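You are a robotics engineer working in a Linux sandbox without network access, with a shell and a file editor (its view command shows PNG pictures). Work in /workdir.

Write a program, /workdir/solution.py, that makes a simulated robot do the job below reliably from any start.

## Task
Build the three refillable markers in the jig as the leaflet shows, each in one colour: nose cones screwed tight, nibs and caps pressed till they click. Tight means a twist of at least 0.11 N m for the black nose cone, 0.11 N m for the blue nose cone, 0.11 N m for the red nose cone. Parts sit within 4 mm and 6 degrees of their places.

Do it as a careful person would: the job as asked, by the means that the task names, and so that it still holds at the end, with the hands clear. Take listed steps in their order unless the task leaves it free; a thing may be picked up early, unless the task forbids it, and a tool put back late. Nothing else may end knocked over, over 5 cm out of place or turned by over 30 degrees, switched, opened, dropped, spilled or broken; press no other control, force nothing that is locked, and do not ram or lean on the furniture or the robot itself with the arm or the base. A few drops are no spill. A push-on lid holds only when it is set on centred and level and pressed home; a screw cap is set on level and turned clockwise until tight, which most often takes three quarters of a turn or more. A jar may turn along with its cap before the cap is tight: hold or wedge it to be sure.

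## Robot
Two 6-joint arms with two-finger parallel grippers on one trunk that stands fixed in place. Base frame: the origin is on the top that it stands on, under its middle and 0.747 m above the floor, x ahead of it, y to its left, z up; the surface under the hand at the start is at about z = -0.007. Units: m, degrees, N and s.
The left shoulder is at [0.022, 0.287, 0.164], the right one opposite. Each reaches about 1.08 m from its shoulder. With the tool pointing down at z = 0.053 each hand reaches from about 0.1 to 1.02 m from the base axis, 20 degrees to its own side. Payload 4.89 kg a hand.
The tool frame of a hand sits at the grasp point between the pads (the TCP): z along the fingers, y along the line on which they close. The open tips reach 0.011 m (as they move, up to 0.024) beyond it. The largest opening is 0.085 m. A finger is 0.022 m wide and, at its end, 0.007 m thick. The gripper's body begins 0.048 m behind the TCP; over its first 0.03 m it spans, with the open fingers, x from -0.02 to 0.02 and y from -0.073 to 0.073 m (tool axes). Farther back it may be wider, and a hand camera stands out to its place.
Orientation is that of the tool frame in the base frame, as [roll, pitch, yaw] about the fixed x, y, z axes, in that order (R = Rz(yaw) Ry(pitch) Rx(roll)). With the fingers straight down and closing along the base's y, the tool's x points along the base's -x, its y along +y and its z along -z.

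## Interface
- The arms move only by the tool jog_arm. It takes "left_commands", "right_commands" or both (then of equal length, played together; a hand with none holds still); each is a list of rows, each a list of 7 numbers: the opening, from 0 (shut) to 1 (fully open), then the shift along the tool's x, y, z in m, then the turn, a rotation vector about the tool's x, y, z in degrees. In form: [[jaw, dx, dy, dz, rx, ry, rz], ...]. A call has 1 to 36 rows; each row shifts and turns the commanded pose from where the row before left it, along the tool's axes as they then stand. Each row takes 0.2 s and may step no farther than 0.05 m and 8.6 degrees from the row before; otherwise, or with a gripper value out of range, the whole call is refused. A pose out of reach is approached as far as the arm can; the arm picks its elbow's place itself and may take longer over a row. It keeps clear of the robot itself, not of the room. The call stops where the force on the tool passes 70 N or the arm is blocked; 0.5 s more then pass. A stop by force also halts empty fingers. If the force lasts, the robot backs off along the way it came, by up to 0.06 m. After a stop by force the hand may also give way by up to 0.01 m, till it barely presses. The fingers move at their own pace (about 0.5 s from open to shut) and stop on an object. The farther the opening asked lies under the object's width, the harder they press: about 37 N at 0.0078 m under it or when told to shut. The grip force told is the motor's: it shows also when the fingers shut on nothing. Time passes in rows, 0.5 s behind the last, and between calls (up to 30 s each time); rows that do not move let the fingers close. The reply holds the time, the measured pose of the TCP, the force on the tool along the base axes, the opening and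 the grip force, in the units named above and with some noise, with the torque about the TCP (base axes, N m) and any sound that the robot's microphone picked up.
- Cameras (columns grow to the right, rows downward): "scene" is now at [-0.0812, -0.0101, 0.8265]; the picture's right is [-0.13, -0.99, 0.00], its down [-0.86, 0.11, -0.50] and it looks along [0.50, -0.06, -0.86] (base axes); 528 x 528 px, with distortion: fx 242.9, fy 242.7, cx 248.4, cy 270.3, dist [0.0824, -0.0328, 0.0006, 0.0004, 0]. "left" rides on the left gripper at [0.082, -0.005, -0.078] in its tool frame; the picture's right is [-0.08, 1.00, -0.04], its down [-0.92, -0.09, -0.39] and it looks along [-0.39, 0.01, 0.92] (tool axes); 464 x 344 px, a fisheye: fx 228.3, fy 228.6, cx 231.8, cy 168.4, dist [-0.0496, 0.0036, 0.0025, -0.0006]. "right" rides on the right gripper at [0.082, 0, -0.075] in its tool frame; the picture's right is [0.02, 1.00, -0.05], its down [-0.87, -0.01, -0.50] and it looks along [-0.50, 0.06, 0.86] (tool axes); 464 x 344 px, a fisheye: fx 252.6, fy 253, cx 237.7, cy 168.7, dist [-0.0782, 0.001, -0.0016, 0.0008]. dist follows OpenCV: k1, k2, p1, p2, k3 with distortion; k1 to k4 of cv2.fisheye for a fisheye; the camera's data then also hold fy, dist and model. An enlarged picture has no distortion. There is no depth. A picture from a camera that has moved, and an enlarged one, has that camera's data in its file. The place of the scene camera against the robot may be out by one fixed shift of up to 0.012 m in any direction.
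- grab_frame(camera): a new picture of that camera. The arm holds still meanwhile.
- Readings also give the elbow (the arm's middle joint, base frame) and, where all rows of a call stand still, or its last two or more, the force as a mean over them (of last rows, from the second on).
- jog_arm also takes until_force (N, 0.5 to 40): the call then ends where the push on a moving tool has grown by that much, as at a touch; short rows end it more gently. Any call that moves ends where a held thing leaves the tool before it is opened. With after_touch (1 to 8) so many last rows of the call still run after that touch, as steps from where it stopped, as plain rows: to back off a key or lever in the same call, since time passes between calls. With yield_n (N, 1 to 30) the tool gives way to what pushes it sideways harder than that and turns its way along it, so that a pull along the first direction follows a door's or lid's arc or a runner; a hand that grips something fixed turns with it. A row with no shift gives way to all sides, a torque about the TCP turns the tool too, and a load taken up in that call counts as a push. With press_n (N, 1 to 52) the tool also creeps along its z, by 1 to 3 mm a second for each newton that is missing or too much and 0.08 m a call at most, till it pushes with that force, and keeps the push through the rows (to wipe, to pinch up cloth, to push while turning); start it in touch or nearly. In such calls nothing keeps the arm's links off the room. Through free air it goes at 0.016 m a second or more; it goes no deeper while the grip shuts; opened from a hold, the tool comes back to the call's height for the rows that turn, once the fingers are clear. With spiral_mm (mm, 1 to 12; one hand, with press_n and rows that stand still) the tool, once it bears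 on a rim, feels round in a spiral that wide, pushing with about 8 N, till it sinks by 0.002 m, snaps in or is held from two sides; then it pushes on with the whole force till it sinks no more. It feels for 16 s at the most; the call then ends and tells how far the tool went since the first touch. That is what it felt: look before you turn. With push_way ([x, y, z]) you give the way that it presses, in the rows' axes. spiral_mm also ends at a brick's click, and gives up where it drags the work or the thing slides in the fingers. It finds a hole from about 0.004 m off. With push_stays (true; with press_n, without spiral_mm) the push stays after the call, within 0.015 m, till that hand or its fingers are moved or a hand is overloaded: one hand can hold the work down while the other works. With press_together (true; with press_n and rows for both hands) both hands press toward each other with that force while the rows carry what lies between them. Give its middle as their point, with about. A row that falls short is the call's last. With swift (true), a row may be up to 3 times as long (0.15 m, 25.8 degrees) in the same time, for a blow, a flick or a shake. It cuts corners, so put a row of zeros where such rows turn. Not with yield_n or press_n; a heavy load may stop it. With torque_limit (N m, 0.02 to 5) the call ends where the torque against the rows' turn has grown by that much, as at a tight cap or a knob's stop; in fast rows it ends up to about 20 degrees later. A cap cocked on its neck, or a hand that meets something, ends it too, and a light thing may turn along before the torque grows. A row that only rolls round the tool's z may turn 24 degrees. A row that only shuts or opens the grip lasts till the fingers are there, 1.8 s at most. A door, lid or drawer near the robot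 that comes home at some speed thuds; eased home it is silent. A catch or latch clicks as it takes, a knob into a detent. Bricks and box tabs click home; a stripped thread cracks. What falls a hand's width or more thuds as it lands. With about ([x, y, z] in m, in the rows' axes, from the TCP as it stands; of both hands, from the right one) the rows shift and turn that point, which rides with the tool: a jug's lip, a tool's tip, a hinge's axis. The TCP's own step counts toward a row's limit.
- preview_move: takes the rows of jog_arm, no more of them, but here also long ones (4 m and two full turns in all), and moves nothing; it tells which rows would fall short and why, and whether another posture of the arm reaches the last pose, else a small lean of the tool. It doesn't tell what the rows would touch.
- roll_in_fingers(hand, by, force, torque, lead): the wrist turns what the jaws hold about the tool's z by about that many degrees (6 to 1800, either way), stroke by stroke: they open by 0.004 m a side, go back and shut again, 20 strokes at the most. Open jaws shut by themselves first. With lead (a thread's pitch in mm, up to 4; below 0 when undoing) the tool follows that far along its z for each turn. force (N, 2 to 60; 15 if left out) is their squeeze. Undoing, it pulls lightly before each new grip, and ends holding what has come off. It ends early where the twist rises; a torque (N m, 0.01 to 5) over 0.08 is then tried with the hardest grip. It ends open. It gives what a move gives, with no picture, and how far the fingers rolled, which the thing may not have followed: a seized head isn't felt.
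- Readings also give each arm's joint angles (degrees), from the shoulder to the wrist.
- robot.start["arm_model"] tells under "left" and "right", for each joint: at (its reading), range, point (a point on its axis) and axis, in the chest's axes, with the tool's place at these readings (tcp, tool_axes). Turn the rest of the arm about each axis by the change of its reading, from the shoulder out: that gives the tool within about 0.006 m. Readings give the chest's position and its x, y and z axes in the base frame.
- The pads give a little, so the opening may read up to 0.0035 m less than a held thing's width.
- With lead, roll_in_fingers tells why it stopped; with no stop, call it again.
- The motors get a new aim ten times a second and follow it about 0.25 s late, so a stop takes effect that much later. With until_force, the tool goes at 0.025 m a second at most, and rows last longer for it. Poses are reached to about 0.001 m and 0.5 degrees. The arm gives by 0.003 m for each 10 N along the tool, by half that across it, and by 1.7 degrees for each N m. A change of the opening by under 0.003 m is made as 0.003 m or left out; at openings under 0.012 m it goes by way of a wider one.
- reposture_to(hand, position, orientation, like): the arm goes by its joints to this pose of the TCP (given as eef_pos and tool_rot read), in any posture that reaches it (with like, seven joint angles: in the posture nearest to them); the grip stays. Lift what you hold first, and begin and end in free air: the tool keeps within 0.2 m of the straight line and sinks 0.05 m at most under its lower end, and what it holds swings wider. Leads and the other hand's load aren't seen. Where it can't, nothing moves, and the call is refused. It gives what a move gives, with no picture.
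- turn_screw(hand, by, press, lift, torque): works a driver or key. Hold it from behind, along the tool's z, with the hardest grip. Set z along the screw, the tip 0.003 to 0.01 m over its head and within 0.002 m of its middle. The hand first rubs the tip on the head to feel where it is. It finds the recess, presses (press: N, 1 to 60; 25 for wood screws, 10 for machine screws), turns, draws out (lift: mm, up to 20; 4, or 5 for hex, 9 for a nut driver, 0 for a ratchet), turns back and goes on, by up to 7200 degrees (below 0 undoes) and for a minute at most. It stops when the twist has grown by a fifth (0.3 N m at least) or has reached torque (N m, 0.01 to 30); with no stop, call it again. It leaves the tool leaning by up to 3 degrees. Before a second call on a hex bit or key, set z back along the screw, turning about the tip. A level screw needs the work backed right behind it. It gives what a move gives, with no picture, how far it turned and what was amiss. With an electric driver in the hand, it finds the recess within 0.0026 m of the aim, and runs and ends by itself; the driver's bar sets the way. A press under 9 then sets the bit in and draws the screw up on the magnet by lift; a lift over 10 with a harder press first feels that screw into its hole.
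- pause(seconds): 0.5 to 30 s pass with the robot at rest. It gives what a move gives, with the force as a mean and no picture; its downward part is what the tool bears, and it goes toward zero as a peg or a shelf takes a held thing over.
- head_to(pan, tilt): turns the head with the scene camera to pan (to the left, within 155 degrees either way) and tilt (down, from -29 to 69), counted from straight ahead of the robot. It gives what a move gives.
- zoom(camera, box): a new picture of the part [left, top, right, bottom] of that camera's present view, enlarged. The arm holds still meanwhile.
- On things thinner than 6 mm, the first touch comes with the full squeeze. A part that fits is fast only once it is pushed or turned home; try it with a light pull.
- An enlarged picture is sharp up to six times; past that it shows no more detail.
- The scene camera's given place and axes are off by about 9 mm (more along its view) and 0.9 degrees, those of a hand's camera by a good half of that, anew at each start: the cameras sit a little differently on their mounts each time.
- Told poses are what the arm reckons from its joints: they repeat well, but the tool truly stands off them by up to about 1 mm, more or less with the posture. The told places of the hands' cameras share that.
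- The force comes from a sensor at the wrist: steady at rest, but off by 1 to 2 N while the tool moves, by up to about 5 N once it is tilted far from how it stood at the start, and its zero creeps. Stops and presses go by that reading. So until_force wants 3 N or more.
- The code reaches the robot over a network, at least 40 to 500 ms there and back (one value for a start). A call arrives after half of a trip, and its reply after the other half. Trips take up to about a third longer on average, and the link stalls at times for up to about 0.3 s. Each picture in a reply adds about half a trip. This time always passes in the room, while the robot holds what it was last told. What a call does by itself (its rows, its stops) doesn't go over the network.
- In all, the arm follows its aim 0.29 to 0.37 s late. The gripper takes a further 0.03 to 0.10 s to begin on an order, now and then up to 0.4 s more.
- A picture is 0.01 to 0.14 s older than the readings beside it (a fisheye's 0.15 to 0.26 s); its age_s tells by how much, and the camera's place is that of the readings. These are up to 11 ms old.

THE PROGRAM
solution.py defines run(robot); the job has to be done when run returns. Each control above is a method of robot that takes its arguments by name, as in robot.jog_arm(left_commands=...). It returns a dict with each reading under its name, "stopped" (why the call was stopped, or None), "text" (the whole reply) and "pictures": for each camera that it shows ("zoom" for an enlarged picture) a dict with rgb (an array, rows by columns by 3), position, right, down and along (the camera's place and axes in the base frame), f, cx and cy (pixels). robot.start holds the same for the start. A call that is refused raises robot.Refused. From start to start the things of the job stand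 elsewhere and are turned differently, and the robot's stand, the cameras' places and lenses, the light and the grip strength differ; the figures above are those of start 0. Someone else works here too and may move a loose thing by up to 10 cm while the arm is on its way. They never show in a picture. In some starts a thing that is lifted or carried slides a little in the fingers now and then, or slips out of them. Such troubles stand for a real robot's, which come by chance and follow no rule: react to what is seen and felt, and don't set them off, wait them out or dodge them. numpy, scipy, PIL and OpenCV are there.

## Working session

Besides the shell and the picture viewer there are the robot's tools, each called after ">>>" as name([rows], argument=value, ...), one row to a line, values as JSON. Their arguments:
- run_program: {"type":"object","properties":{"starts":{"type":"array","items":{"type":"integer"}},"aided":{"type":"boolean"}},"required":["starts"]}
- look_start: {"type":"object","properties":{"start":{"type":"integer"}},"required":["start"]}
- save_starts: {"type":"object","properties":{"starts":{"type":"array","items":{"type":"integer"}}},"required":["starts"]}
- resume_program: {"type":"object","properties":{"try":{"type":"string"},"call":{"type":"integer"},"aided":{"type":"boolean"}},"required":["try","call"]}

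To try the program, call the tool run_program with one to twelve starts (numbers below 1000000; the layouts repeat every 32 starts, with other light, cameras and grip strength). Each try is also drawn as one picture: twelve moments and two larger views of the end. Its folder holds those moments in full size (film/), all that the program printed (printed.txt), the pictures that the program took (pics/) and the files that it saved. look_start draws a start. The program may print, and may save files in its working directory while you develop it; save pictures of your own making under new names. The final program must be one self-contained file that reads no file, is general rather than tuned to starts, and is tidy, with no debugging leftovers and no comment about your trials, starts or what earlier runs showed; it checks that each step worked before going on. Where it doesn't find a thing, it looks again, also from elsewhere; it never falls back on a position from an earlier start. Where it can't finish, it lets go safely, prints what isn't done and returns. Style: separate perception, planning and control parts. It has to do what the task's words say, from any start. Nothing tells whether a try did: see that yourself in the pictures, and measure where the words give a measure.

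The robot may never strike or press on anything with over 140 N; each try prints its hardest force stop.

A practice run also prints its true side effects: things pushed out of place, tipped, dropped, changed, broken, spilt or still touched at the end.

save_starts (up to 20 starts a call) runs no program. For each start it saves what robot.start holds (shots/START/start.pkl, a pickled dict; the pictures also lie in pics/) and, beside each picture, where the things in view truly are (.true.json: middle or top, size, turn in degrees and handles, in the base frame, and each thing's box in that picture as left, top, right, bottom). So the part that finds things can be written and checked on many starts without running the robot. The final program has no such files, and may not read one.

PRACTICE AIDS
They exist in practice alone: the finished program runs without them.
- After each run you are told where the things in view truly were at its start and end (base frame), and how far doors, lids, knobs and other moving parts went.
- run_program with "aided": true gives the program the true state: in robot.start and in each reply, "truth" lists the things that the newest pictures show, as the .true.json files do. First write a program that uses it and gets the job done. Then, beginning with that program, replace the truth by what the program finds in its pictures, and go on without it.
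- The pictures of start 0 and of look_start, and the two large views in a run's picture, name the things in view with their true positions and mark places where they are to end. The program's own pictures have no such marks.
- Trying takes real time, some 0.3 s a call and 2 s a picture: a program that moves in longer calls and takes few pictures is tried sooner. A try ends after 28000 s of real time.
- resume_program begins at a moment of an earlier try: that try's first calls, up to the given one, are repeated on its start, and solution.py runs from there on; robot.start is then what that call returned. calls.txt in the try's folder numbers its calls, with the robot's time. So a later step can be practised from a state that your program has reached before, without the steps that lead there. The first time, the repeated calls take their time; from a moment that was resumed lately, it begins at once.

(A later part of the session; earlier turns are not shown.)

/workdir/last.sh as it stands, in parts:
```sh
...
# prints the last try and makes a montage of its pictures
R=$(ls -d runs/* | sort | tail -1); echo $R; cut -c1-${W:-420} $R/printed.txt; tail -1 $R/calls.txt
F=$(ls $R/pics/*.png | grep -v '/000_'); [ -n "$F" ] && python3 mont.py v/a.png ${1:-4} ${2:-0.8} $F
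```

View /tmp/v.png

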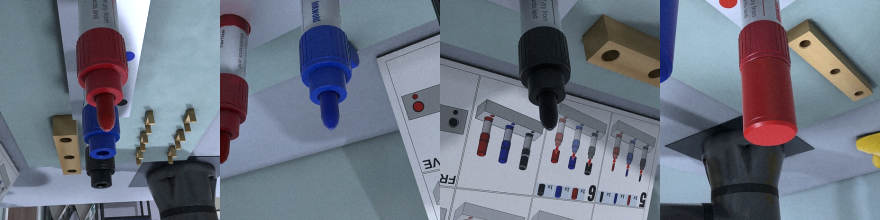

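>>> run_program(starts=[104,105,107,108,110,112,113,114,115,116,118,123])

```text
start 104: the program ran to its end; ended at 1510 s after 716 calls; force stops 0; side effects: none; picture: runs/045_start104/film.png
truly, at the start (base frame, m): black barrel middle [0.278, 0.225, 0.022], turned 89.0 degrees; black ink cartridge middle [0.43, 0.159, 0.059], turned -114.0 degrees; blue barrel middle [0.277, 0.16, 0.022], turned -91.0 degrees; blue ink cartridge middle [0.429, 0.094, 0.059], turned 157.0 degrees; red barrel middle [0.276, 0.096, 0.022], turned -91.0 degrees; red ink cartridge middle [0.431, 0.223, 0.059], turned 126.0 degrees; black nose cone middle [0.454, -0.264, 0.017], turned -52.0 degrees; black felt nib middle [0.315, -0.459, 0.007], turned 14.0 degrees; black broad cap middle [0.419, -0.387, 0.016], turned -32.0 degrees; blue nose cone middle [0.269, -0.458, 0.017], turned -146.0 degrees; blue felt nib middle [0.324, -0.321, 0.007], turned -3.0 degrees; blue broad cap middle [0.629, -0.28, 0.007], turned 15.0 degrees; red nose cone middle [0.206, -0.353, 0.017], turned 3.0 degrees; red felt nib middle [0.385, -0.358, 0.007], turned -10.0 degrees; red broad cap middle [0.257, -0.32, 0.016], turned 39.0 degrees; refillable marker leaflet middle [0.64, 0.104, 0.126], turned -91.0 degrees
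truly, at the end (base frame, m): black barrel middle [0.385, -0.013, 0.059], turned -102.0 degrees; black ink cartridge middle [0.386, -0.014, 0.068], turned -153.0 degrees; blue barrel middle [0.385, -0.093, 0.059], turned 115.0 degrees; blue ink cartridge middle [0.385, -0.093, 0.068], turned 123.0 degrees; red barrel middle [0.384, -0.171, 0.059], turned 118.0 degrees; red ink cartridge middle [0.384, -0.172, 0.068], turned 73.0 degrees; black nose cone middle [0.385, -0.013, 0.119], turned 1.0 degrees; black felt nib middle [0.385, -0.013, 0.141], turned 44.0 degrees; black broad cap middle [0.385, -0.013, 0.146], turned 55.0 degrees; blue nose cone middle [0.385, -0.093, 0.119], turned -23.0 degrees; blue felt nib middle [0.385, -0.093, 0.141], turned -35.0 degrees; blue broad cap middle [0.385, -0.093, 0.146], turned 117.0 degrees; red nose cone middle [0.384, -0.171, 0.119], turned -82.0 degrees; red felt nib middle [0.384, -0.171, 0.141], turned 2.0 degrees; red broad cap middle [0.384, -0.171, 0.146], turned -13.0 degrees
All three markers are built.

start 105: the program ran to its end; ended at 1597 s after 758 calls; force stops 0; side effects: none; picture: runs/045_start105/film.png
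truly, at the start (base frame, m): black barrel middle [0.205, 0.183, 0.021], turned 100.0 degrees; black ink cartridge middle [0.34, 0.272, 0.057], turned 179.0 degrees; blue barrel middle [0.193, 0.245, 0.021], turned 100.0 degrees; blue ink cartridge middle [0.351, 0.21, 0.057], turned 38.0 degrees; red barrel middle [0.182, 0.306, 0.021], turned 100.0 degrees; red ink cartridge middle [0.329, 0.333, 0.057], turned -178.0 degrees; black nose cone middle [0.391, -0.134, 0.015], turned -78.0 degrees; black felt nib middle [0.399, -0.01, 0.006], turned 77.0 degrees; black broad cap middle [0.276, -0.122, 0.015], turned 137.0 degrees; blue nose cone middle [0.233, 0.001, 0.015], turned 132.0 degrees; blue felt nib middle [0.191, -0.185, -0.003], turned -160.0 degrees; blue broad cap middle [0.459, -0.394, 0.006], turned 93.0 degrees; red nose cone middle [0.316, -0.12, 0.015], turned 137.0 degrees; red felt nib middle [0.515, -0.037, -0.003], turned 30.0 degrees; red broad cap middle [0.422, -0.25, 0.015], turned 122.0 degrees; refillable marker leaflet middle [0.558, 0.273, 0.125], turned -80.0 degrees
truly, at the end (base frame, m): black barrel middle [0.33, 0.098, 0.057], turned -98.0 degrees; black ink cartridge middle [0.329, 0.098, 0.065], turned 129.0 degrees; blue barrel middle [0.344, 0.022, 0.057], turned 175.0 degrees; blue ink cartridge middle [0.344, 0.022, 0.065], turned 1.0 degrees; red barrel middle [0.357, -0.053, 0.057], turned 45.0 degrees; red ink cartridge middle [0.358, -0.054, 0.065], turned 114.0 degrees; black nose cone middle [0.33, 0.098, 0.114], turned 147.0 degrees; black felt nib middle [0.33, 0.098, 0.137], turned -5.0 degrees; black broad cap middle [0.33, 0.098, 0.141], turned 62.0 degrees; blue nose cone middle [0.344, 0.022, 0.114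], turned 153.0 degrees; blue broad cap middle [0.344, 0.022, 0.141], turned 94.0 degrees; red nose cone middle [0.357, -0.053, 0.114], turned 157.0 degrees; red felt nib middle [0.357, -0.053, 0.137], turned -48.0 degrees; red broad cap middle [0.357, -0.053, 0.141], turned -80.0 degrees
All three markers are built.

start 107: the program ran to its end; ended at 1585 s after 746 calls; force stops 0; side effects: none; picture: runs/045_start107/film.png
truly, at the start (base frame, m): black barrel middle [0.253, 0.116, 0.019], turned -94.0 degrees; black ink cartridge middle [0.399, 0.106, 0.055], turned -84.0 degrees; blue barrel middle [0.257, 0.177, 0.019], turned -94.0 degrees; blue ink cartridge middle [0.407, 0.228, 0.055], turned -148.0 degrees; red barrel middle [0.261, 0.238, 0.019], turned 86.0 degrees; red ink cartridge middle [0.403, 0.167, 0.055], turned -103.0 degrees; black nose cone middle [0.253, -0.41, 0.014], turned 161.0 degrees; black felt nib middle [0.366, -0.342, 0.005], turned 122.0 degrees; black broad cap middle [0.455, -0.458, 0.005], turned 89.0 degrees; blue nose cone middle [0.272, -0.284, 0.014], turned 80.0 degrees; blue felt nib middle [0.393, -0.398, 0.005], turned 155.0 degrees; blue broad cap middle [0.366, -0.235, 0.013], turned 28.0 degrees; red nose cone middle [0.27, -0.18, 0.014], turned 76.0 degrees; red felt nib middle [0.262, -0.366, 0.005], turned -67.0 degrees; red broad cap middle [0.438, -0.158, 0.013], turned 154.0 degrees; refillable marker leaflet middle [0.606, 0.097, 0.124], turned -93.0 degrees
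truly, at the end (base frame, m): black barrel middle [0.352, 0.006, 0.055], turned -136.0 degrees; black ink cartridge middle [0.352, 0.005, 0.063], turned -125.0 degrees; blue barrel middle [0.346, -0.07, 0.055], turned 118.0 degrees; blue ink cartridge middle [0.347, -0.07, 0.063], turned 155.0 degrees; red barrel middle [0.341, -0.145, 0.055], turned 149.0 degrees; red ink cartridge middle [0.342, -0.146, 0.063], turned -162.0 degrees; black nose cone middle [0.352, 0.006, 0.111], turned -31.0 degrees; black felt nib middle [0.352, 0.006, 0.133], turned 50.0 degrees; black broad cap middle [0.352, 0.006, 0.138], turned 80.0 degrees; blue nose cone middle [0.346, -0.07, 0.112], turned -70.0 degrees; blue felt nib middle [0.346, -0.07, 0.133], turned -42.0 degrees; blue broad cap middle [0.346, -0.07, 0.138], turned -32.0 degrees; red nose cone middle [0.341, -0.145, 0.111], turned -95.0 degrees; red felt nib middle [0.341, -0.145, 0.133], turned -1.0 degrees; red broad cap middle [0.341, -0.145, 0.138], turned -76.0 degrees
All three markers are built.

start 108: the program ran to its end; ended at 1753 s after 744 calls; force stops 0; side effects: none; picture: runs/045_start108/film.png
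truly, at the start (base frame, m): black barrel middle [0.261, 0.315, 0.018], turned 88.0 degrees; black ink cartridge middle [0.408, 0.369, 0.053], turned -117.0 degrees; blue barrel middle [0.258, 0.254, 0.018], turned 88.0 degrees; blue ink cartridge middle [0.403, 0.248, 0.053], turned 90.0 degrees; red barrel middle [0.263, 0.375, 0.018], turned 88.0 degrees; red ink cartridge middle [0.406, 0.308, 0.053], turned -156.0 degrees; black nose cone middle [0.467, -0.194, 0.013], turned 153.0 degrees; black felt nib middle [0.224, -0.208, 0.004], turned 91.0 degrees; black broad cap middle [0.479, 0.083, 0.012], turned 101.0 degrees; blue nose cone middle [0.273, 0.114, 0.013], turned 41.0 degrees; blue felt nib middle [0.459, -0.118, 0.004], turned 3.0 degrees; blue broad cap middle [0.435, -0.027, 0.012], turned 18.0 degrees; red nose cone middle [0.203, -0.31, 0.004], turned -25.0 degrees; red felt nib middle [0.399, -0.113, 0.004], turned 24.0 degrees; red broad cap middle [0.599, -0.112, 0.004], turned -18.0 degrees; refillable marker leaflet middle [0.618, 0.26, 0.123], turned -92.0 degrees
truly, at the end (base frame, m): black barrel middle [0.358, 0.147, 0.053], turned -100.0 degrees; black ink cartridge middle [0.359, 0.146, 0.062], turned -167.0 degrees; blue barrel middle [0.355, 0.072, 0.053], turned 171.0 degrees; blue ink cartridge middle [0.356, 0.071, 0.062], turned 43.0 degrees; red barrel middle [0.352, -0.003, 0.053], turned 6.0 degrees; red ink cartridge middle [0.351, -0.003, 0.062], turned 141.0 degrees; black nose cone middle [0.358, 0.147, 0.11], turned -72.0 degrees; black broad cap middle [0.358, 0.147, 0.136], turned 70.0 degrees; blue nose cone middle [0.355, 0.072, 0.11], turned 121.0 degrees; blue felt nib middle [0.355, 0.072, 0.131],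 turned 52.0 degrees; blue broad cap middle [0.355, 0.072, 0.136], turned -14.0 degrees; red nose cone middle [0.352, -0.003, 0.11], turned 17.0 degrees; red felt nib middle [0.352, -0.003, 0.131], turned 148.0 degrees; red broad cap middle [0.352, -0.003, 0.136], turned 135.0 degrees
blue cap: stopped in row 1 (right hand): the held thing left the tool; the commanded pose is now the measured one
All three markers are built.

start 110: the program ran to its end; ended at 1391 s after 648 calls; force stops 0; side effects: none; picture: runs/045_start110/film.png
truly, at the start (base frame, m): black barrel middle [0.241, 0.095, 0.021], turned 97.0 degrees; black ink cartridge middle [0.373, 0.237, 0.056], turned 43.0 degrees; blue barrel middle [0.225, 0.218, 0.021], turned -83.0 degrees; blue ink cartridge middle [0.381, 0.176, 0.056], turned 54.0 degrees; red barrel middle [0.233, 0.157, 0.021], turned -83.0 degrees; red ink cartridge middle [0.389, 0.114, 0.056], turned 171.0 degrees; black nose cone middle [0.414, -0.415, 0.015], turned 105.0 degrees; black felt nib middle [0.407, -0.258, 0.006], turned -86.0 degrees; black broad cap middle [0.506, -0.162, 0.014], turned 35.0 degrees; blue nose cone middle [0.453, -0.157, 0.015], turned 39.0 degrees; blue felt nib middle [0.322, -0.382, 0.006], turned 14.0 degrees; blue broad cap middle [0.431, -0.344, 0.014], turned 47.0 degrees; red nose cone middle [0.267, 0.027, 0.015], turned -54.0 degrees; red felt nib middle [0.34, -0.429, 0.006], turned 21.0 degrees; red broad cap middle [0.471, -0.11, 0.014], turned 152.0 degrees; refillable marker leaflet middle [0.589, 0.186, 0.125], turned -82.0 degrees
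truly, at the end (base frame, m): black barrel middle [0.362, 0.004, 0.056], turned -122.0 degrees; black ink cartridge middle [0.362, 0.003, 0.065], turned -7.0 degrees; blue barrel middle [0.371, -0.072, 0.056], turned 115.0 degrees; blue ink cartridge middle [0.372, -0.072, 0.065], turned -2.0 degrees; red barrel middle [0.381, -0.148, 0.056], turned 115.0 degrees; red ink cartridge middle [0.381, -0.149, 0.065], turned 119.0 degrees; black nose cone middle [0.362, 0.004, 0.114], turned -15.0 degrees; black felt nib middle [0.362, 0.004, 0.136], turned 62.0 degrees; black broad cap middle [0.362, 0.004, 0.141], turned 55.0 degrees; blue nose cone middle [0.371, -0.072, 0.114], turned -68.0 degrees; blue felt nib middle [0.371, -0.072, 0.136], turned -24.0 degrees; blue broad cap middle [0.371, -0.072, 0.141], turned 11.0 degrees; red nose cone middle [0.381, -0.148, 0.114], turned 167.0 degrees; red felt nib middle [0.381, -0.148, 0.136], turned -12.0 degrees; red broad cap middle [0.381, -0.148, 0.141], turned 42.0 degrees
All three markers are built.

start 112: the program ran to its end; ended at 1559 s after 729 calls; force stops 0; side effects: none; picture: runs/045_start112/film.png
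truly, at the start (base frame, m): black barrel middle [0.296, 0.077, 0.023], turned 82.0 degrees; black ink cartridge middle [0.449, 0.056, 0.06], turned -43.0 degrees; blue barrel middle [0.314, 0.205, 0.023], turned -99.0 degrees; blue ink cartridge middle [0.458, 0.12, 0.06], turned 56.0 degrees; red barrel middle [0.305, 0.141, 0.023], turned 82.0 degrees; red ink cartridge middle [0.467, 0.185, 0.06], turned -51.0 degrees; black nose cone middle [0.277, -0.437, 0.017], turned -7.0 degrees; black felt nib middle [0.342, 0.019, 0.008], turned 175.0 degrees; black broad cap middle [0.48, -0.161, 0.017], turned 111.0 degrees; blue nose cone middle [0.468, -0.394, 0.017], turned -115.0 degrees; blue felt nib middle [0.31, -0.164, 0.008], turned -54.0 degrees; blue broad cap middle [0.474, -0.268, 0.017], turned 86.0 degrees; red nose cone middle [0.278, -0.372, 0.017], turned -107.0 degrees; red felt nib middle [0.278, -0.286, 0.008], turned 129.0 degrees; red broad cap middle [0.194, -0.382, 0.017], turned 12.0 degrees; marker jig middle [0.375, -0.125, 0.023], turned -98.0 degrees
truly, at the end (base frame, m): black barrel middle [0.392, -0.045, 0.06], turned -116.0 degrees; black ink cartridge middle [0.393, -0.046, 0.069], turned -60.0 degrees; blue barrel middle [0.382, -0.125, 0.06], turned 110.0 degrees; blue ink cartridge middle [0.382, -0.125, 0.069], turned 16.0 degrees; red barrel middle [0.371, -0.204, 0.06], turned 143.0 degrees; red ink cartridge middle [0.371, -0.204, 0.069], turned -100.0 degrees; black nose cone middle [0.392, -0.045, 0.12], turned -14.0 degrees; black felt nib middle [0.392, -0.045, 0.143], turned 133.0 degrees; black broad cap middle [0.392, -0.046, 0.148], turned 35.0 degrees; blue nose cone middle [0.382, -0.125, 0.12], turned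 -75.0 degrees; blue felt nib middle [0.382, -0.125, 0.143], turned -14.0 degrees; blue broad cap middle [0.382, -0.125, 0.148], turned -5.0 degrees; red nose cone middle [0.371, -0.204, 0.12], turned -82.0 degrees; red felt nib middle [0.371, -0.204, 0.143], turned -18.0 degrees; red broad cap middle [0.371, -0.204, 0.148], turned 3.0 degrees
All three markers are built.

start 113: the program ran to its end; ended at 3097 s after 1193 calls; force stops 0; side effects: rm cap blue on the floor; picture: runs/045_start113/film.png
truly, at the start (base frame, m): black barrel middle [0.286, 0.205, 0.027], turned -98.0 degrees; black ink cartridge middle [0.435, 0.183, 0.063], turned -168.0 degrees; blue barrel middle [0.295, 0.267, 0.027], turned -98.0 degrees; blue ink cartridge middle [0.453, 0.308, 0.063], turned -13.0 degrees; red barrel middle [0.304, 0.329, 0.027], turned 82.0 degrees; red ink cartridge middle [0.444, 0.245, 0.063], turned 168.0 degrees; black nose cone middle [0.28, 0.0, 0.021], turned 59.0 degrees; black felt nib middle [0.252, -0.225, 0.012], turned 32.0 degrees; black broad cap middle [0.344, -0.213, 0.02], turned 61.0 degrees; blue nose cone middle [0.419, -0.353, 0.021], turned 134.0 degrees; blue felt nib middle [0.414, -0.284, 0.012], turned -169.0 degrees; blue broad cap middle [0.206, -0.268, 0.02], turned 101.0 degrees; red nose cone middle [0.333, -0.423, 0.012], turned 65.0 degrees; red felt nib middle [0.171, -0.186, 0.012], turned 95.0 degrees; red broad cap middle [0.326, -0.338, 0.02], turned -177.0 degrees; refillable marker leaflet middle [0.648, 0.166, 0.131], turned -98.0 degrees
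truly, at the end (base frame, m): black barrel middle [0.378, 0.084, 0.063], turned -115.0 degrees; black ink cartridge middle [0.379, 0.083, 0.072], turned 160.0 degrees; blue barrel middle [0.367, 0.007, 0.063], turned 114.0 degrees; blue ink cartridge middle [0.367, 0.007, 0.072], turned -73.0 degrees; red barrel middle [0.356, -0.069, 0.063], turned 123.0 degrees; red ink cartridge middle [0.356, -0.07, 0.072], turned 108.0 degrees; black nose cone middle [0.378, 0.084, 0.121], turned -53.0 degrees; black felt nib middle [0.378, 0.084, 0.144], turned -40.0 degrees; black broad cap middle [0.378, 0.084, 0.148], turned -43.0 degrees; blue nose cone middle [0.367, 0.007, 0.121], turned -115.0 degrees; blue felt nib middle [0.367, 0.007, 0.144], turned -39.0 degrees; blue broad cap middle [-0.166, 0.498, -0.728], turned 9.0 degrees; red nose cone middle [0.356, -0.069, 0.121], turned 131.0 degrees; red felt nib middle [0.356, -0.069, 0.144], turned -38.0 degrees; red broad cap middle [0.356, -0.069, 0.148], turned -17.0 degrees
blue cap: stopped in row 8 (right hand): the held thing left the tool; the commanded pose is now the measured one
blue cap: stopped in row 15 (right hand): the held thing left the tool; the commanded pose is now the measured one
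blue cap: the blue cap is nowhere to be seen
blue cap: the blue cap is nowhere to be seen
blue cap: the blue cap is nowhere to be seen
blue cap: the blue cap is nowhere to be seen
blue cap: the blue cap is nowhere to be seen
blue cap: the blue cap is nowhere to be seen
blue cap: the blue cap is nowhere to be seen
Not done: blue cap

start 114: the program ran to its end; ended at 1717 s after 764 calls; force stops 0; side effects: none; picture: runs/045_start114/film.png
truly, at the start (base frame, m): black barrel middle [0.315, 0.313, 0.024], turned 82.0 degrees; black ink cartridge middle [0.45, 0.234, 0.058], turned 166.0 degrees; blue barrel middle [0.307, 0.253, 0.024], turned -98.0 degrees; blue ink cartridge middle [0.458, 0.294, 0.058], turned 32.0 degrees; red barrel middle [0.299, 0.193, 0.024], turned -99.0 degrees; red ink cartridge middle [0.442, 0.174, 0.058], turned 28.0 degrees; black nose cone middle [0.494, -0.234, 0.01], turned -50.0 degrees; black felt nib middle [0.294, -0.065, 0.009], turned -20.0 degrees; black broad cap middle [0.503, -0.088, 0.014], turned -43.0 degrees; blue nose cone middle [0.281, -0.305, 0.018], turned -27.0 degrees; blue felt nib middle [0.274, -0.248, 0.009], turned -69.0 degrees; blue broad cap middle [0.278, -0.099, 0.018], turned 104.0 degrees; red nose cone middle [0.284, -0.01, 0.018], turned 118.0 degrees; red felt nib middle [0.412, -0.227, 0.009], turned 3.0 degrees; red broad cap middle [0.377, -0.296, 0.018], turned 8.0 degrees; refillable marker leaflet middle [0.65, 0.15, 0.129], turned -100.0 degrees
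truly, at the end (base frame, m): black barrel middle [0.389, 0.078, 0.058], turned -107.0 degrees; black ink cartridge middle [0.389, 0.078, 0.067], turned 116.0 degrees; blue barrel middle [0.379, 0.004, 0.058], turned 114.0 degrees; blue ink cartridge middle [0.379, 0.003, 0.067], turned -30.0 degrees; red barrel middle [0.369, -0.07, 0.058], turned 119.0 degrees; red ink cartridge middle [0.37, -0.07, 0.067], turned -8.0 degrees; black nose cone middle [0.389, 0.078, 0.115], turned -168.0 degrees; black felt nib middle [0.389, 0.078, 0.136], turned 54.0 degrees; black broad cap middle [0.389, 0.078, 0.14], turned 6.0 degrees; blue nose cone middle [0.379, 0.004, 0.115], turned -59.0 degrees; blue broad cap middle [0.379, 0.004, 0.14], turned 35.0 degrees; red nose cone middle [0.369, -0.07, 0.115], turned 137.0 degrees; red broad cap middle [0.369, -0.07, 0.14], turned -23.0 degrees
black nib: the black nib is no longer where it was
All three markers are built.

start 115: the program ran to its end; ended at 1457 s after 674 calls; force stops 0; side effects: none; picture: runs/045_start115/film.png
truly, at the start (base frame, m): black barrel middle [0.148, 0.219, 0.02], turned 101.0 degrees; black ink cartridge middle [0.309, 0.186, 0.057], turned 36.0 degrees; blue barrel middle [0.166, 0.159, 0.02], turned 101.0 degrees; blue ink cartridge middle [0.284, 0.311, 0.057], turned 49.0 degrees; red barrel middle [0.135, 0.282, 0.02], turned 101.0 degrees; red ink cartridge middle [0.297, 0.249, 0.057], turned 60.0 degrees; black nose cone middle [0.221, -0.461, 0.006], turned 82.0 degrees; black felt nib middle [0.445, -0.1, 0.005], turned 97.0 degrees; black broad cap middle [0.424, -0.202, 0.014], turned -163.0 degrees; blue nose cone middle [0.081, 0.044,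 0.006], turned -139.0 degrees; blue felt nib middle [0.44, -0.067, 0.005], turned -130.0 degrees; blue broad cap middle [0.238, -0.169, 0.014], turned 113.0 degrees; red nose cone middle [0.253, -0.255, 0.015], turned -113.0 degrees; red felt nib middle [0.332, -0.141, 0.005], turned 155.0 degrees; red broad cap middle [0.443, -0.355, 0.014], turned -170.0 degrees; refillable marker leaflet middle [0.514, 0.243, 0.124], turned -79.0 degrees
truly, at the end (base frame, m): black barrel middle [0.288, 0.072, 0.057], turned 89.0 degrees; black ink cartridge middle [0.288, 0.072, 0.066], turned -2.0 degrees; blue barrel middle [0.303, -0.005, 0.057], turned 55.0 degrees; blue ink cartridge middle [0.303, -0.005, 0.066], turned -22.0 degrees; red barrel middle [0.318, -0.082, 0.057], turned 177.0 degrees; red ink cartridge middle [0.319, -0.082, 0.066], turned 10.0 degrees; black nose cone middle [0.288, 0.072, 0.116], turned -8.0 degrees; black felt nib middle [0.288, 0.072, 0.139], turned -121.0 degrees; black broad cap middle [0.288, 0.072, 0.143], turned 55.0 degrees; blue nose cone middle [0.303, -0.005, 0.116], turned 148.0 degrees; blue felt nib middle [0.303, -0.005, 0.139], turned -26.0 degrees; blue broad cap middle [0.303, -0.005, 0.143], turned -174.0 degrees; red nose cone middle [0.318, -0.082, 0.116], turned 14.0 degrees; red felt nib middle [0.318, -0.082, 0.139], turned -5.0 degrees; red broad cap middle [0.318, -0.082, 0.143], turned 15.0 degrees
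All three markers are built.

start 116: the program ran to its end; ended at 1809 s after 762 calls; force stops 0; side effects: none; picture: runs/045_start116/film.png
truly, at the start (base frame, m): black barrel middle [0.285, 0.216, 0.019], turned 92.0 degrees; black ink cartridge middle [0.439, 0.156, 0.056], turned -15.0 degrees; blue barrel middle [0.283, 0.28, 0.019], turned -90.0 degrees; blue ink cartridge middle [0.437, 0.22, 0.056], turned 170.0 degrees; red barrel middle [0.286, 0.152, 0.019], turned -88.0 degrees; red ink cartridge middle [0.435, 0.284, 0.056], turned -46.0 degrees; black nose cone middle [0.604, -0.265, 0.005], turned 140.0 degrees; black felt nib middle [0.479, 0.032, 0.004], turned 138.0 degrees; black broad cap middle [0.333, -0.259, 0.013], turned 67.0 degrees; blue nose cone middle [0.519, -0.101, 0.014], turned -59.0 degrees; blue felt nib middle [0.474, -0.401, 0.004], turned -157.0 degrees; blue broad cap middle [0.317, -0.128, 0.013], turned 134.0 degrees; red nose cone middle [0.285, -0.309, 0.014], turned -29.0 degrees; red felt nib middle [0.568, -0.185, -0.005], turned 164.0 degrees; red broad cap middle [0.447, -0.245, 0.013], turned 158.0 degrees; refillable marker leaflet middle [0.648, 0.194, 0.123], turned -89.0 degrees
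truly, at the end (base frame, m): black barrel middle [0.399, 0.047, 0.056], turned -106.0 degrees; black ink cartridge middle [0.4, 0.047, 0.065], turned -59.0 degrees; blue barrel middle [0.401, -0.032, 0.056], turned 117.0 degrees; blue ink cartridge middle [0.401, -0.032, 0.065], turned 116.0 degrees; red barrel middle [0.404, -0.11, 0.056], turned -129.0 degrees; red ink cartridge middle [0.404, -0.11, 0.065], turned -116.0 degrees; black nose cone middle [0.399, 0.047, 0.115], turned 31.0 degrees; black felt nib middle [0.399, 0.047, 0.138], turned 68.0 degrees; black broad cap middle [0.399, 0.047, 0.142], turned 70.0 degrees; blue nose cone middle [0.401, -0.031, 0.115], turned -150.0 degrees; blue felt nib middle [0.401, -0.031, 0.138], turned -5.0 degrees; blue broad cap middle [0.401, -0.031, 0.142], turned -24.0 degrees; red nose cone middle [0.404, -0.11, 0.115], turned 172.0 degrees; red felt nib middle [0.404, -0.11, 0.138], turned -66.0 degrees; red broad cap middle [0.404, -0.11, 0.142], turned 24.0 degrees
red nib: the red nib is no longer where it was
red nib: stopped in row 4 (right hand): the held thing left the tool; the commanded pose is now the measured one
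All three markers are built.

start 118: the program ran to its end; ended at 1566 s after 663 calls; force stops 0; side effects: none; picture: runs/045_start118/film.png
truly, at the start (base frame, m): black barrel middle [0.201, 0.218, 0.026], turned 97.0 degrees; black ink cartridge middle [0.349, 0.237, 0.062], turned -58.0 degrees; blue barrel middle [0.209, 0.156, 0.026], turned -81.0 degrees; blue ink cartridge middle [0.358, 0.175, 0.062], turned -80.0 degrees; red barrel middle [0.193, 0.28, 0.026], turned 97.0 degrees; red ink cartridge middle [0.341, 0.3, 0.062], turned -101.0 degrees; black nose cone middle [0.286, -0.152, 0.02], turned -166.0 degrees; black felt nib middle [0.25, 0.022, 0.011], turned 142.0 degrees; black broad cap middle [0.212, -0.25, 0.02], turned -89.0 degrees; blue nose cone middle [0.253, -0.377, 0.02], turned 39.0 degrees; blue felt nib middle [0.249, -0.278, 0.011], turned 100.0 degrees; blue broad cap middle [0.449, -0.127, 0.02], turned -130.0 degrees; red nose cone middle [0.555, -0.287, 0.012], turned -5.0 degrees; red felt nib middle [0.471, -0.387, 0.002], turned 95.0 degrees; red broad cap middle [0.404, -0.166, 0.02], turned -93.0 degrees; refillable marker leaflet middle [0.566, 0.219, 0.13], turned -83.0 degrees
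truly, at the end (base frame, m): black barrel middle [0.33, 0.065, 0.062], turned -81.0 degrees; black ink cartridge middle [0.33, 0.064, 0.071], turned -100.0 degrees; blue barrel middle [0.34, -0.012, 0.062], turned 120.0 degrees; blue ink cartridge middle [0.34, -0.013, 0.071], turned -121.0 degrees; red barrel middle [0.349, -0.089, 0.062], turned 140.0 degrees; red ink cartridge middle [0.349, -0.089, 0.071], turned -163.0 degrees; black nose cone middle [0.33, 0.065, 0.12], turned 117.0 degrees; black felt nib middle [0.33, 0.065, 0.142], turned 49.0 degrees; black broad cap middle [0.33, 0.065, 0.147], turned 88.0 degrees; blue nose cone middle [0.34, -0.012, 0.12], turned 48.0 degrees; blue felt nib middle [0.34, -0.012, 0.142], turned -30.0 degrees; blue broad cap middle [0.34, -0.012, 0.147], turned 6.0 degrees; red nose cone middle [0.349, -0.089, 0.12], turned -112.0 degrees; red felt nib middle [0.349, -0.089, 0.142], turned -107.0 degrees; red broad cap middle [0.349, -0.089, 0.147], turned -16.0 degrees
All three markers are built.

start 123: the program ran to its end; ended at 1687 s after 770 calls; force stops 0; side effects: none; picture: runs/045_start123/film.png
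truly, at the start (base frame, m): black barrel middle [0.222, 0.199, 0.019], turned -90.0 degrees; black ink cartridge middle [0.373, 0.323, 0.055], turned -161.0 degrees; blue barrel middle [0.223, 0.324, 0.019], turned 90.0 degrees; blue ink cartridge middle [0.372, 0.26, 0.055], turned 138.0 degrees; red barrel middle [0.223, 0.262, 0.019], turned -90.0 degrees; red ink cartridge middle [0.372, 0.198, 0.055], turned -138.0 degrees; black nose cone middle [0.245, -0.024, 0.014], turned -80.0 degrees; black felt nib middle [0.356, 0.161, 0.004], turned -37.0 degrees; black broad cap middle [0.264, -0.446, 0.005], turned -75.0 degrees; blue nose cone middle [0.24, 0.038, 0.014], turned 51.0 degrees; blue felt nib middle [0.134, -0.169, -0.005], turned 142.0 degrees; blue broad cap middle [0.255, -0.118, 0.013], turned 73.0 degrees; red nose cone middle [0.383, -0.243, 0.014], turned -127.0 degrees; red felt nib middle [0.249, -0.299, 0.004], turned -42.0 degrees; red broad cap middle [0.451, -0.057, 0.013], turned 55.0 degrees; refillable marker leaflet middle [0.573, 0.225, 0.123], turned -90.0 degrees
truly, at the end (base frame, m): black barrel middle [0.329, 0.093, 0.055], turned -112.0 degrees; black ink cartridge middle [0.329, 0.093, 0.064], turned 133.0 degrees; blue barrel middle [0.329, 0.016, 0.055], turned -178.0 degrees; blue ink cartridge middle [0.329, 0.016, 0.064], turned 78.0 degrees; red barrel middle [0.328, -0.061, 0.055], turned 112.0 degrees; red ink cartridge middle [0.328, -0.062, 0.064], turned 164.0 degrees; black nose cone middle [0.329, 0.093, 0.113], turned -145.0 degrees; black felt nib middle [0.329, 0.093, 0.136], turned 76.0 degrees; black broad cap middle [0.329, 0.093, 0.14], turned -33.0 degrees; blue nose cone middle [0.329, 0.016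, 0.113], turned -16.0 degrees; blue broad cap middle [0.329, 0.016, 0.14], turned -33.0 degrees; red nose cone middle [0.328, -0.061, 0.113], turned 103.0 degrees; red broad cap middle [0.328, -0.061, 0.14], turned -36.0 degrees
All three markers are built.
```

```bash
cd /workdir && grep -H "left the tool" runs/*/printed.txt | sed -E 's/runs\///; s/\/printed.txt//; s/: the held.*//' | cut -c1-90; echo; for d in runs/043_start{106,111,117,96,98,101,119,120,121,122,159}; do echo -n "${d##*start}: "; grep -A2 "> lift" $d/log.txt | awk '/> lift/{match($0,/<(red|blue|black) [a-z]+/); k=substr($0,RSTART,RLENGTH); sub(/.* /,"",k); n=0} /jog/{n++; if(n==2 && !(k in s)){s[k]=1; for(i=1;i<=NF;i++) if($i=="w") printf "%s %s/%s  ",k,$(i+1),$(i+2)}}'; echo; done
```

```text
019_start0:25 t 474.6 [0.3906, -0.1567, 0.1482] roll 176.0 F [-4.0, 24.99, 7.46] M [-0.23,
022_start0:FAR real 179 t 273.9 [0.4087, -0.1486, 0.1288] [-179.2, 0.6, 139.2] F [0.2, -0.
031_start19:1188 black nib: stopped in row 21 (right hand)
031_start22:1352 black cap: stopped in row 4 (right hand)
031_start8:1575 red cap: stopped in row 15 (right hand)
032_start20:1394 black nib: stopped in row 12 (left hand)
035_start10:1352 red cap: stopped in row 4 (right hand)
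035_start10:1380 blue cap: stopped in row 14 (right hand)
036_start35:1255 black cap: stopped in row 27 (right hand)
036_start45:1244 black nib: stopped in row 6 (right hand)
040_start95:1199 black nib: stopped in row 16 (right hand)
043_start106:1564 red cap: stopped in row 5 (right hand)
043_start120:552 black cartridge: stopped in row 5 (left hand)
044_start126:red cap: stopped in row 15 (right hand)
045_start108:blue cap: stopped in row 1 (right hand)
045_start113:blue cap: stopped in row 8 (right hand)
045_start113:blue cap: stopped in row 15 (right hand)
045_start116:red nib: stopped in row 4 (right hand)

106: barrel 0.0248/41.6  cartridge 0.0155/41.5  cone 0.0285/41.9  nib 0.0089/41.7  cap 0.0274/24.4  
111: barrel 0.024/26.4  cartridge 0.0152/27.2  cone 0.0275/26.3  nib 0.0088/26.3  cap 0.0264/16.2  
117: barrel 0.0243/26.8  cartridge 0.0156/26.7  cone 0.0281/26.5  nib 0.0087/27.3  cap 0.027/15.7  
96: barrel 0.0241/37.0  cartridge 0.015/36.7  cone 0.0276/36.6  nib 0.0084/37.1  cap 0.0262/17.9  
98: barrel 0.0244/33.7  cartridge 0.0156/34.0  cone 0.0288/33.5  nib 0.0087/34.2  cap 0.0269/20.0  
101: barrel 0.024/27.5  cartridge 0.0154/27.7  cone 0.0275/27.6  nib 0.009/27.9  cap 0.0269/16.0  
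119: barrel 0.0241/26.6  cartridge 0.0151/26.0  cone 0.0277/26.1  nib 0.0087/27.1  cap 0.0263/15.5  
120: barrel 0.0248/36.5  cartridge 0.0155/38.5  cone 0.0285/38.6  nib 0.0089/39.1  cap 0.0274/17.6  
121: barrel 0.0246/41.3  cartridge 0.0152/42.1  cone 0.0281/41.6  nib 0.009/41.8  cap 0.0269/20.5  
122: barrel 0.0248/34.5  cartridge 0.0157/36.1  cone 0.0284/36.0  nib 0.0088/35.4  cap 0.0275/17.7  
159: barrel 0.0244/24.2  cartridge 0.0152/24.9  cone 0.0281/25.0  nib 0.0088/24.7  cap 0.0268/19.1  
```

```bash
cd /workdir && python3 -c "
import cv2
i=cv2.imread('runs/045_start113/film.png'); cv2.imwrite('/tmp/v.png',i[600:,100:1250])"
```

```text
(no output)
```

View /tmp/v.png

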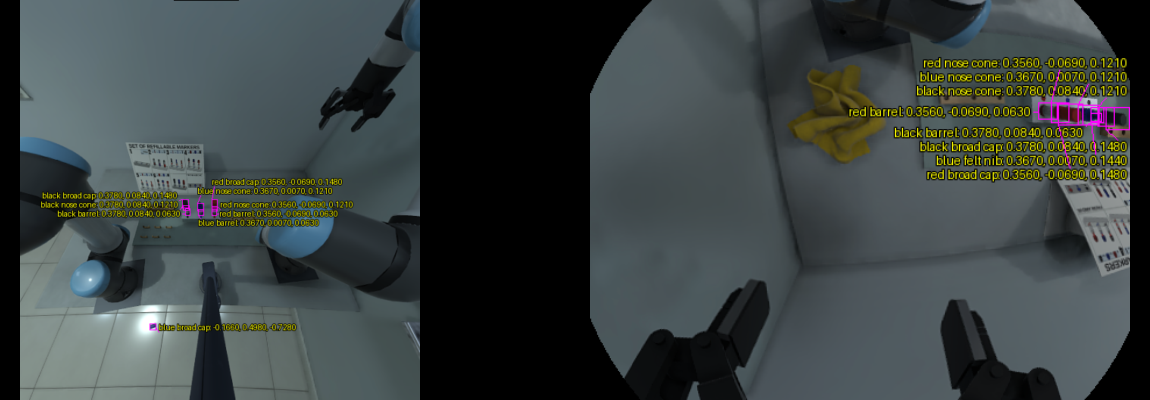

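```bash
cd /workdir && cmp solution.py /tmp/solution_044.py && echo same && wc -l solution.py src/*.py && cat /tmp/nibs.py && ls
```

```text
same
  2203 solution.py
   567 src/a_geometry.py
    67 src/b1_pictures.py
   193 src/b2_fit.py
   194 src/b3_search.py
   126 src/c1_routes.py
   251 src/c2_plans.py
   200 src/d_control.py
   281 src/e1_scout.py
   324 src/e2_builder.py
  4406 total
import sys,glob,json,cv2,numpy as np
# args: RUN start:x:y:z ... ; shows, of the close pictures aimed at that nib's place, the last before the cap went on
T=[]
for a in sys.argv[2:]:
    s,*p=a.split(':'); p=np.array(p,float); hits=[]
    for f in sorted(glob.glob(f'/workdir/runs/{sys.argv[1]}_start{s}/pics/*zoom.json'),key=lambda f:int(f.split('/')[-1].split('_')[0])):
        d=json.load(open(f)); v=p-d['position']; al=np.array(d['along']); z=v@al
        if 0.14<z<0.32:
            h,w=cv2.imread(f[:-4]+'png').shape[:2]; e=np.hypot(d['cx']+d['f']*(v@d['right'])/z-w/2,d['cy']+d['f']*(v@d['down'])/z-h/2)*z/d['f']
            if e<0.014: hits.append(f)
    f=hits[-4]; im=cv2.imread(f[:-4]+'png'); im=cv2.resize(np.clip(im*(120/im.mean()),0,255).astype('uint8'),(200,200),interpolation=cv2.INTER_AREA)
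    cv2.putText(im,s,(3,14),0,.5,(0,255,255),1); T.append(im)
while len(T)%4: T.append(T[0]*0)
cv2.imwrite('/tmp/v.png',np.vstack([np.hstack(T[i:i+4]) for i in range(0,len(T),4)]))
dev
last.sh
log.txt
mont.py
pics
pics.pkl
runs
shots
solution.py
src
start0
truth_tab.py
v
```

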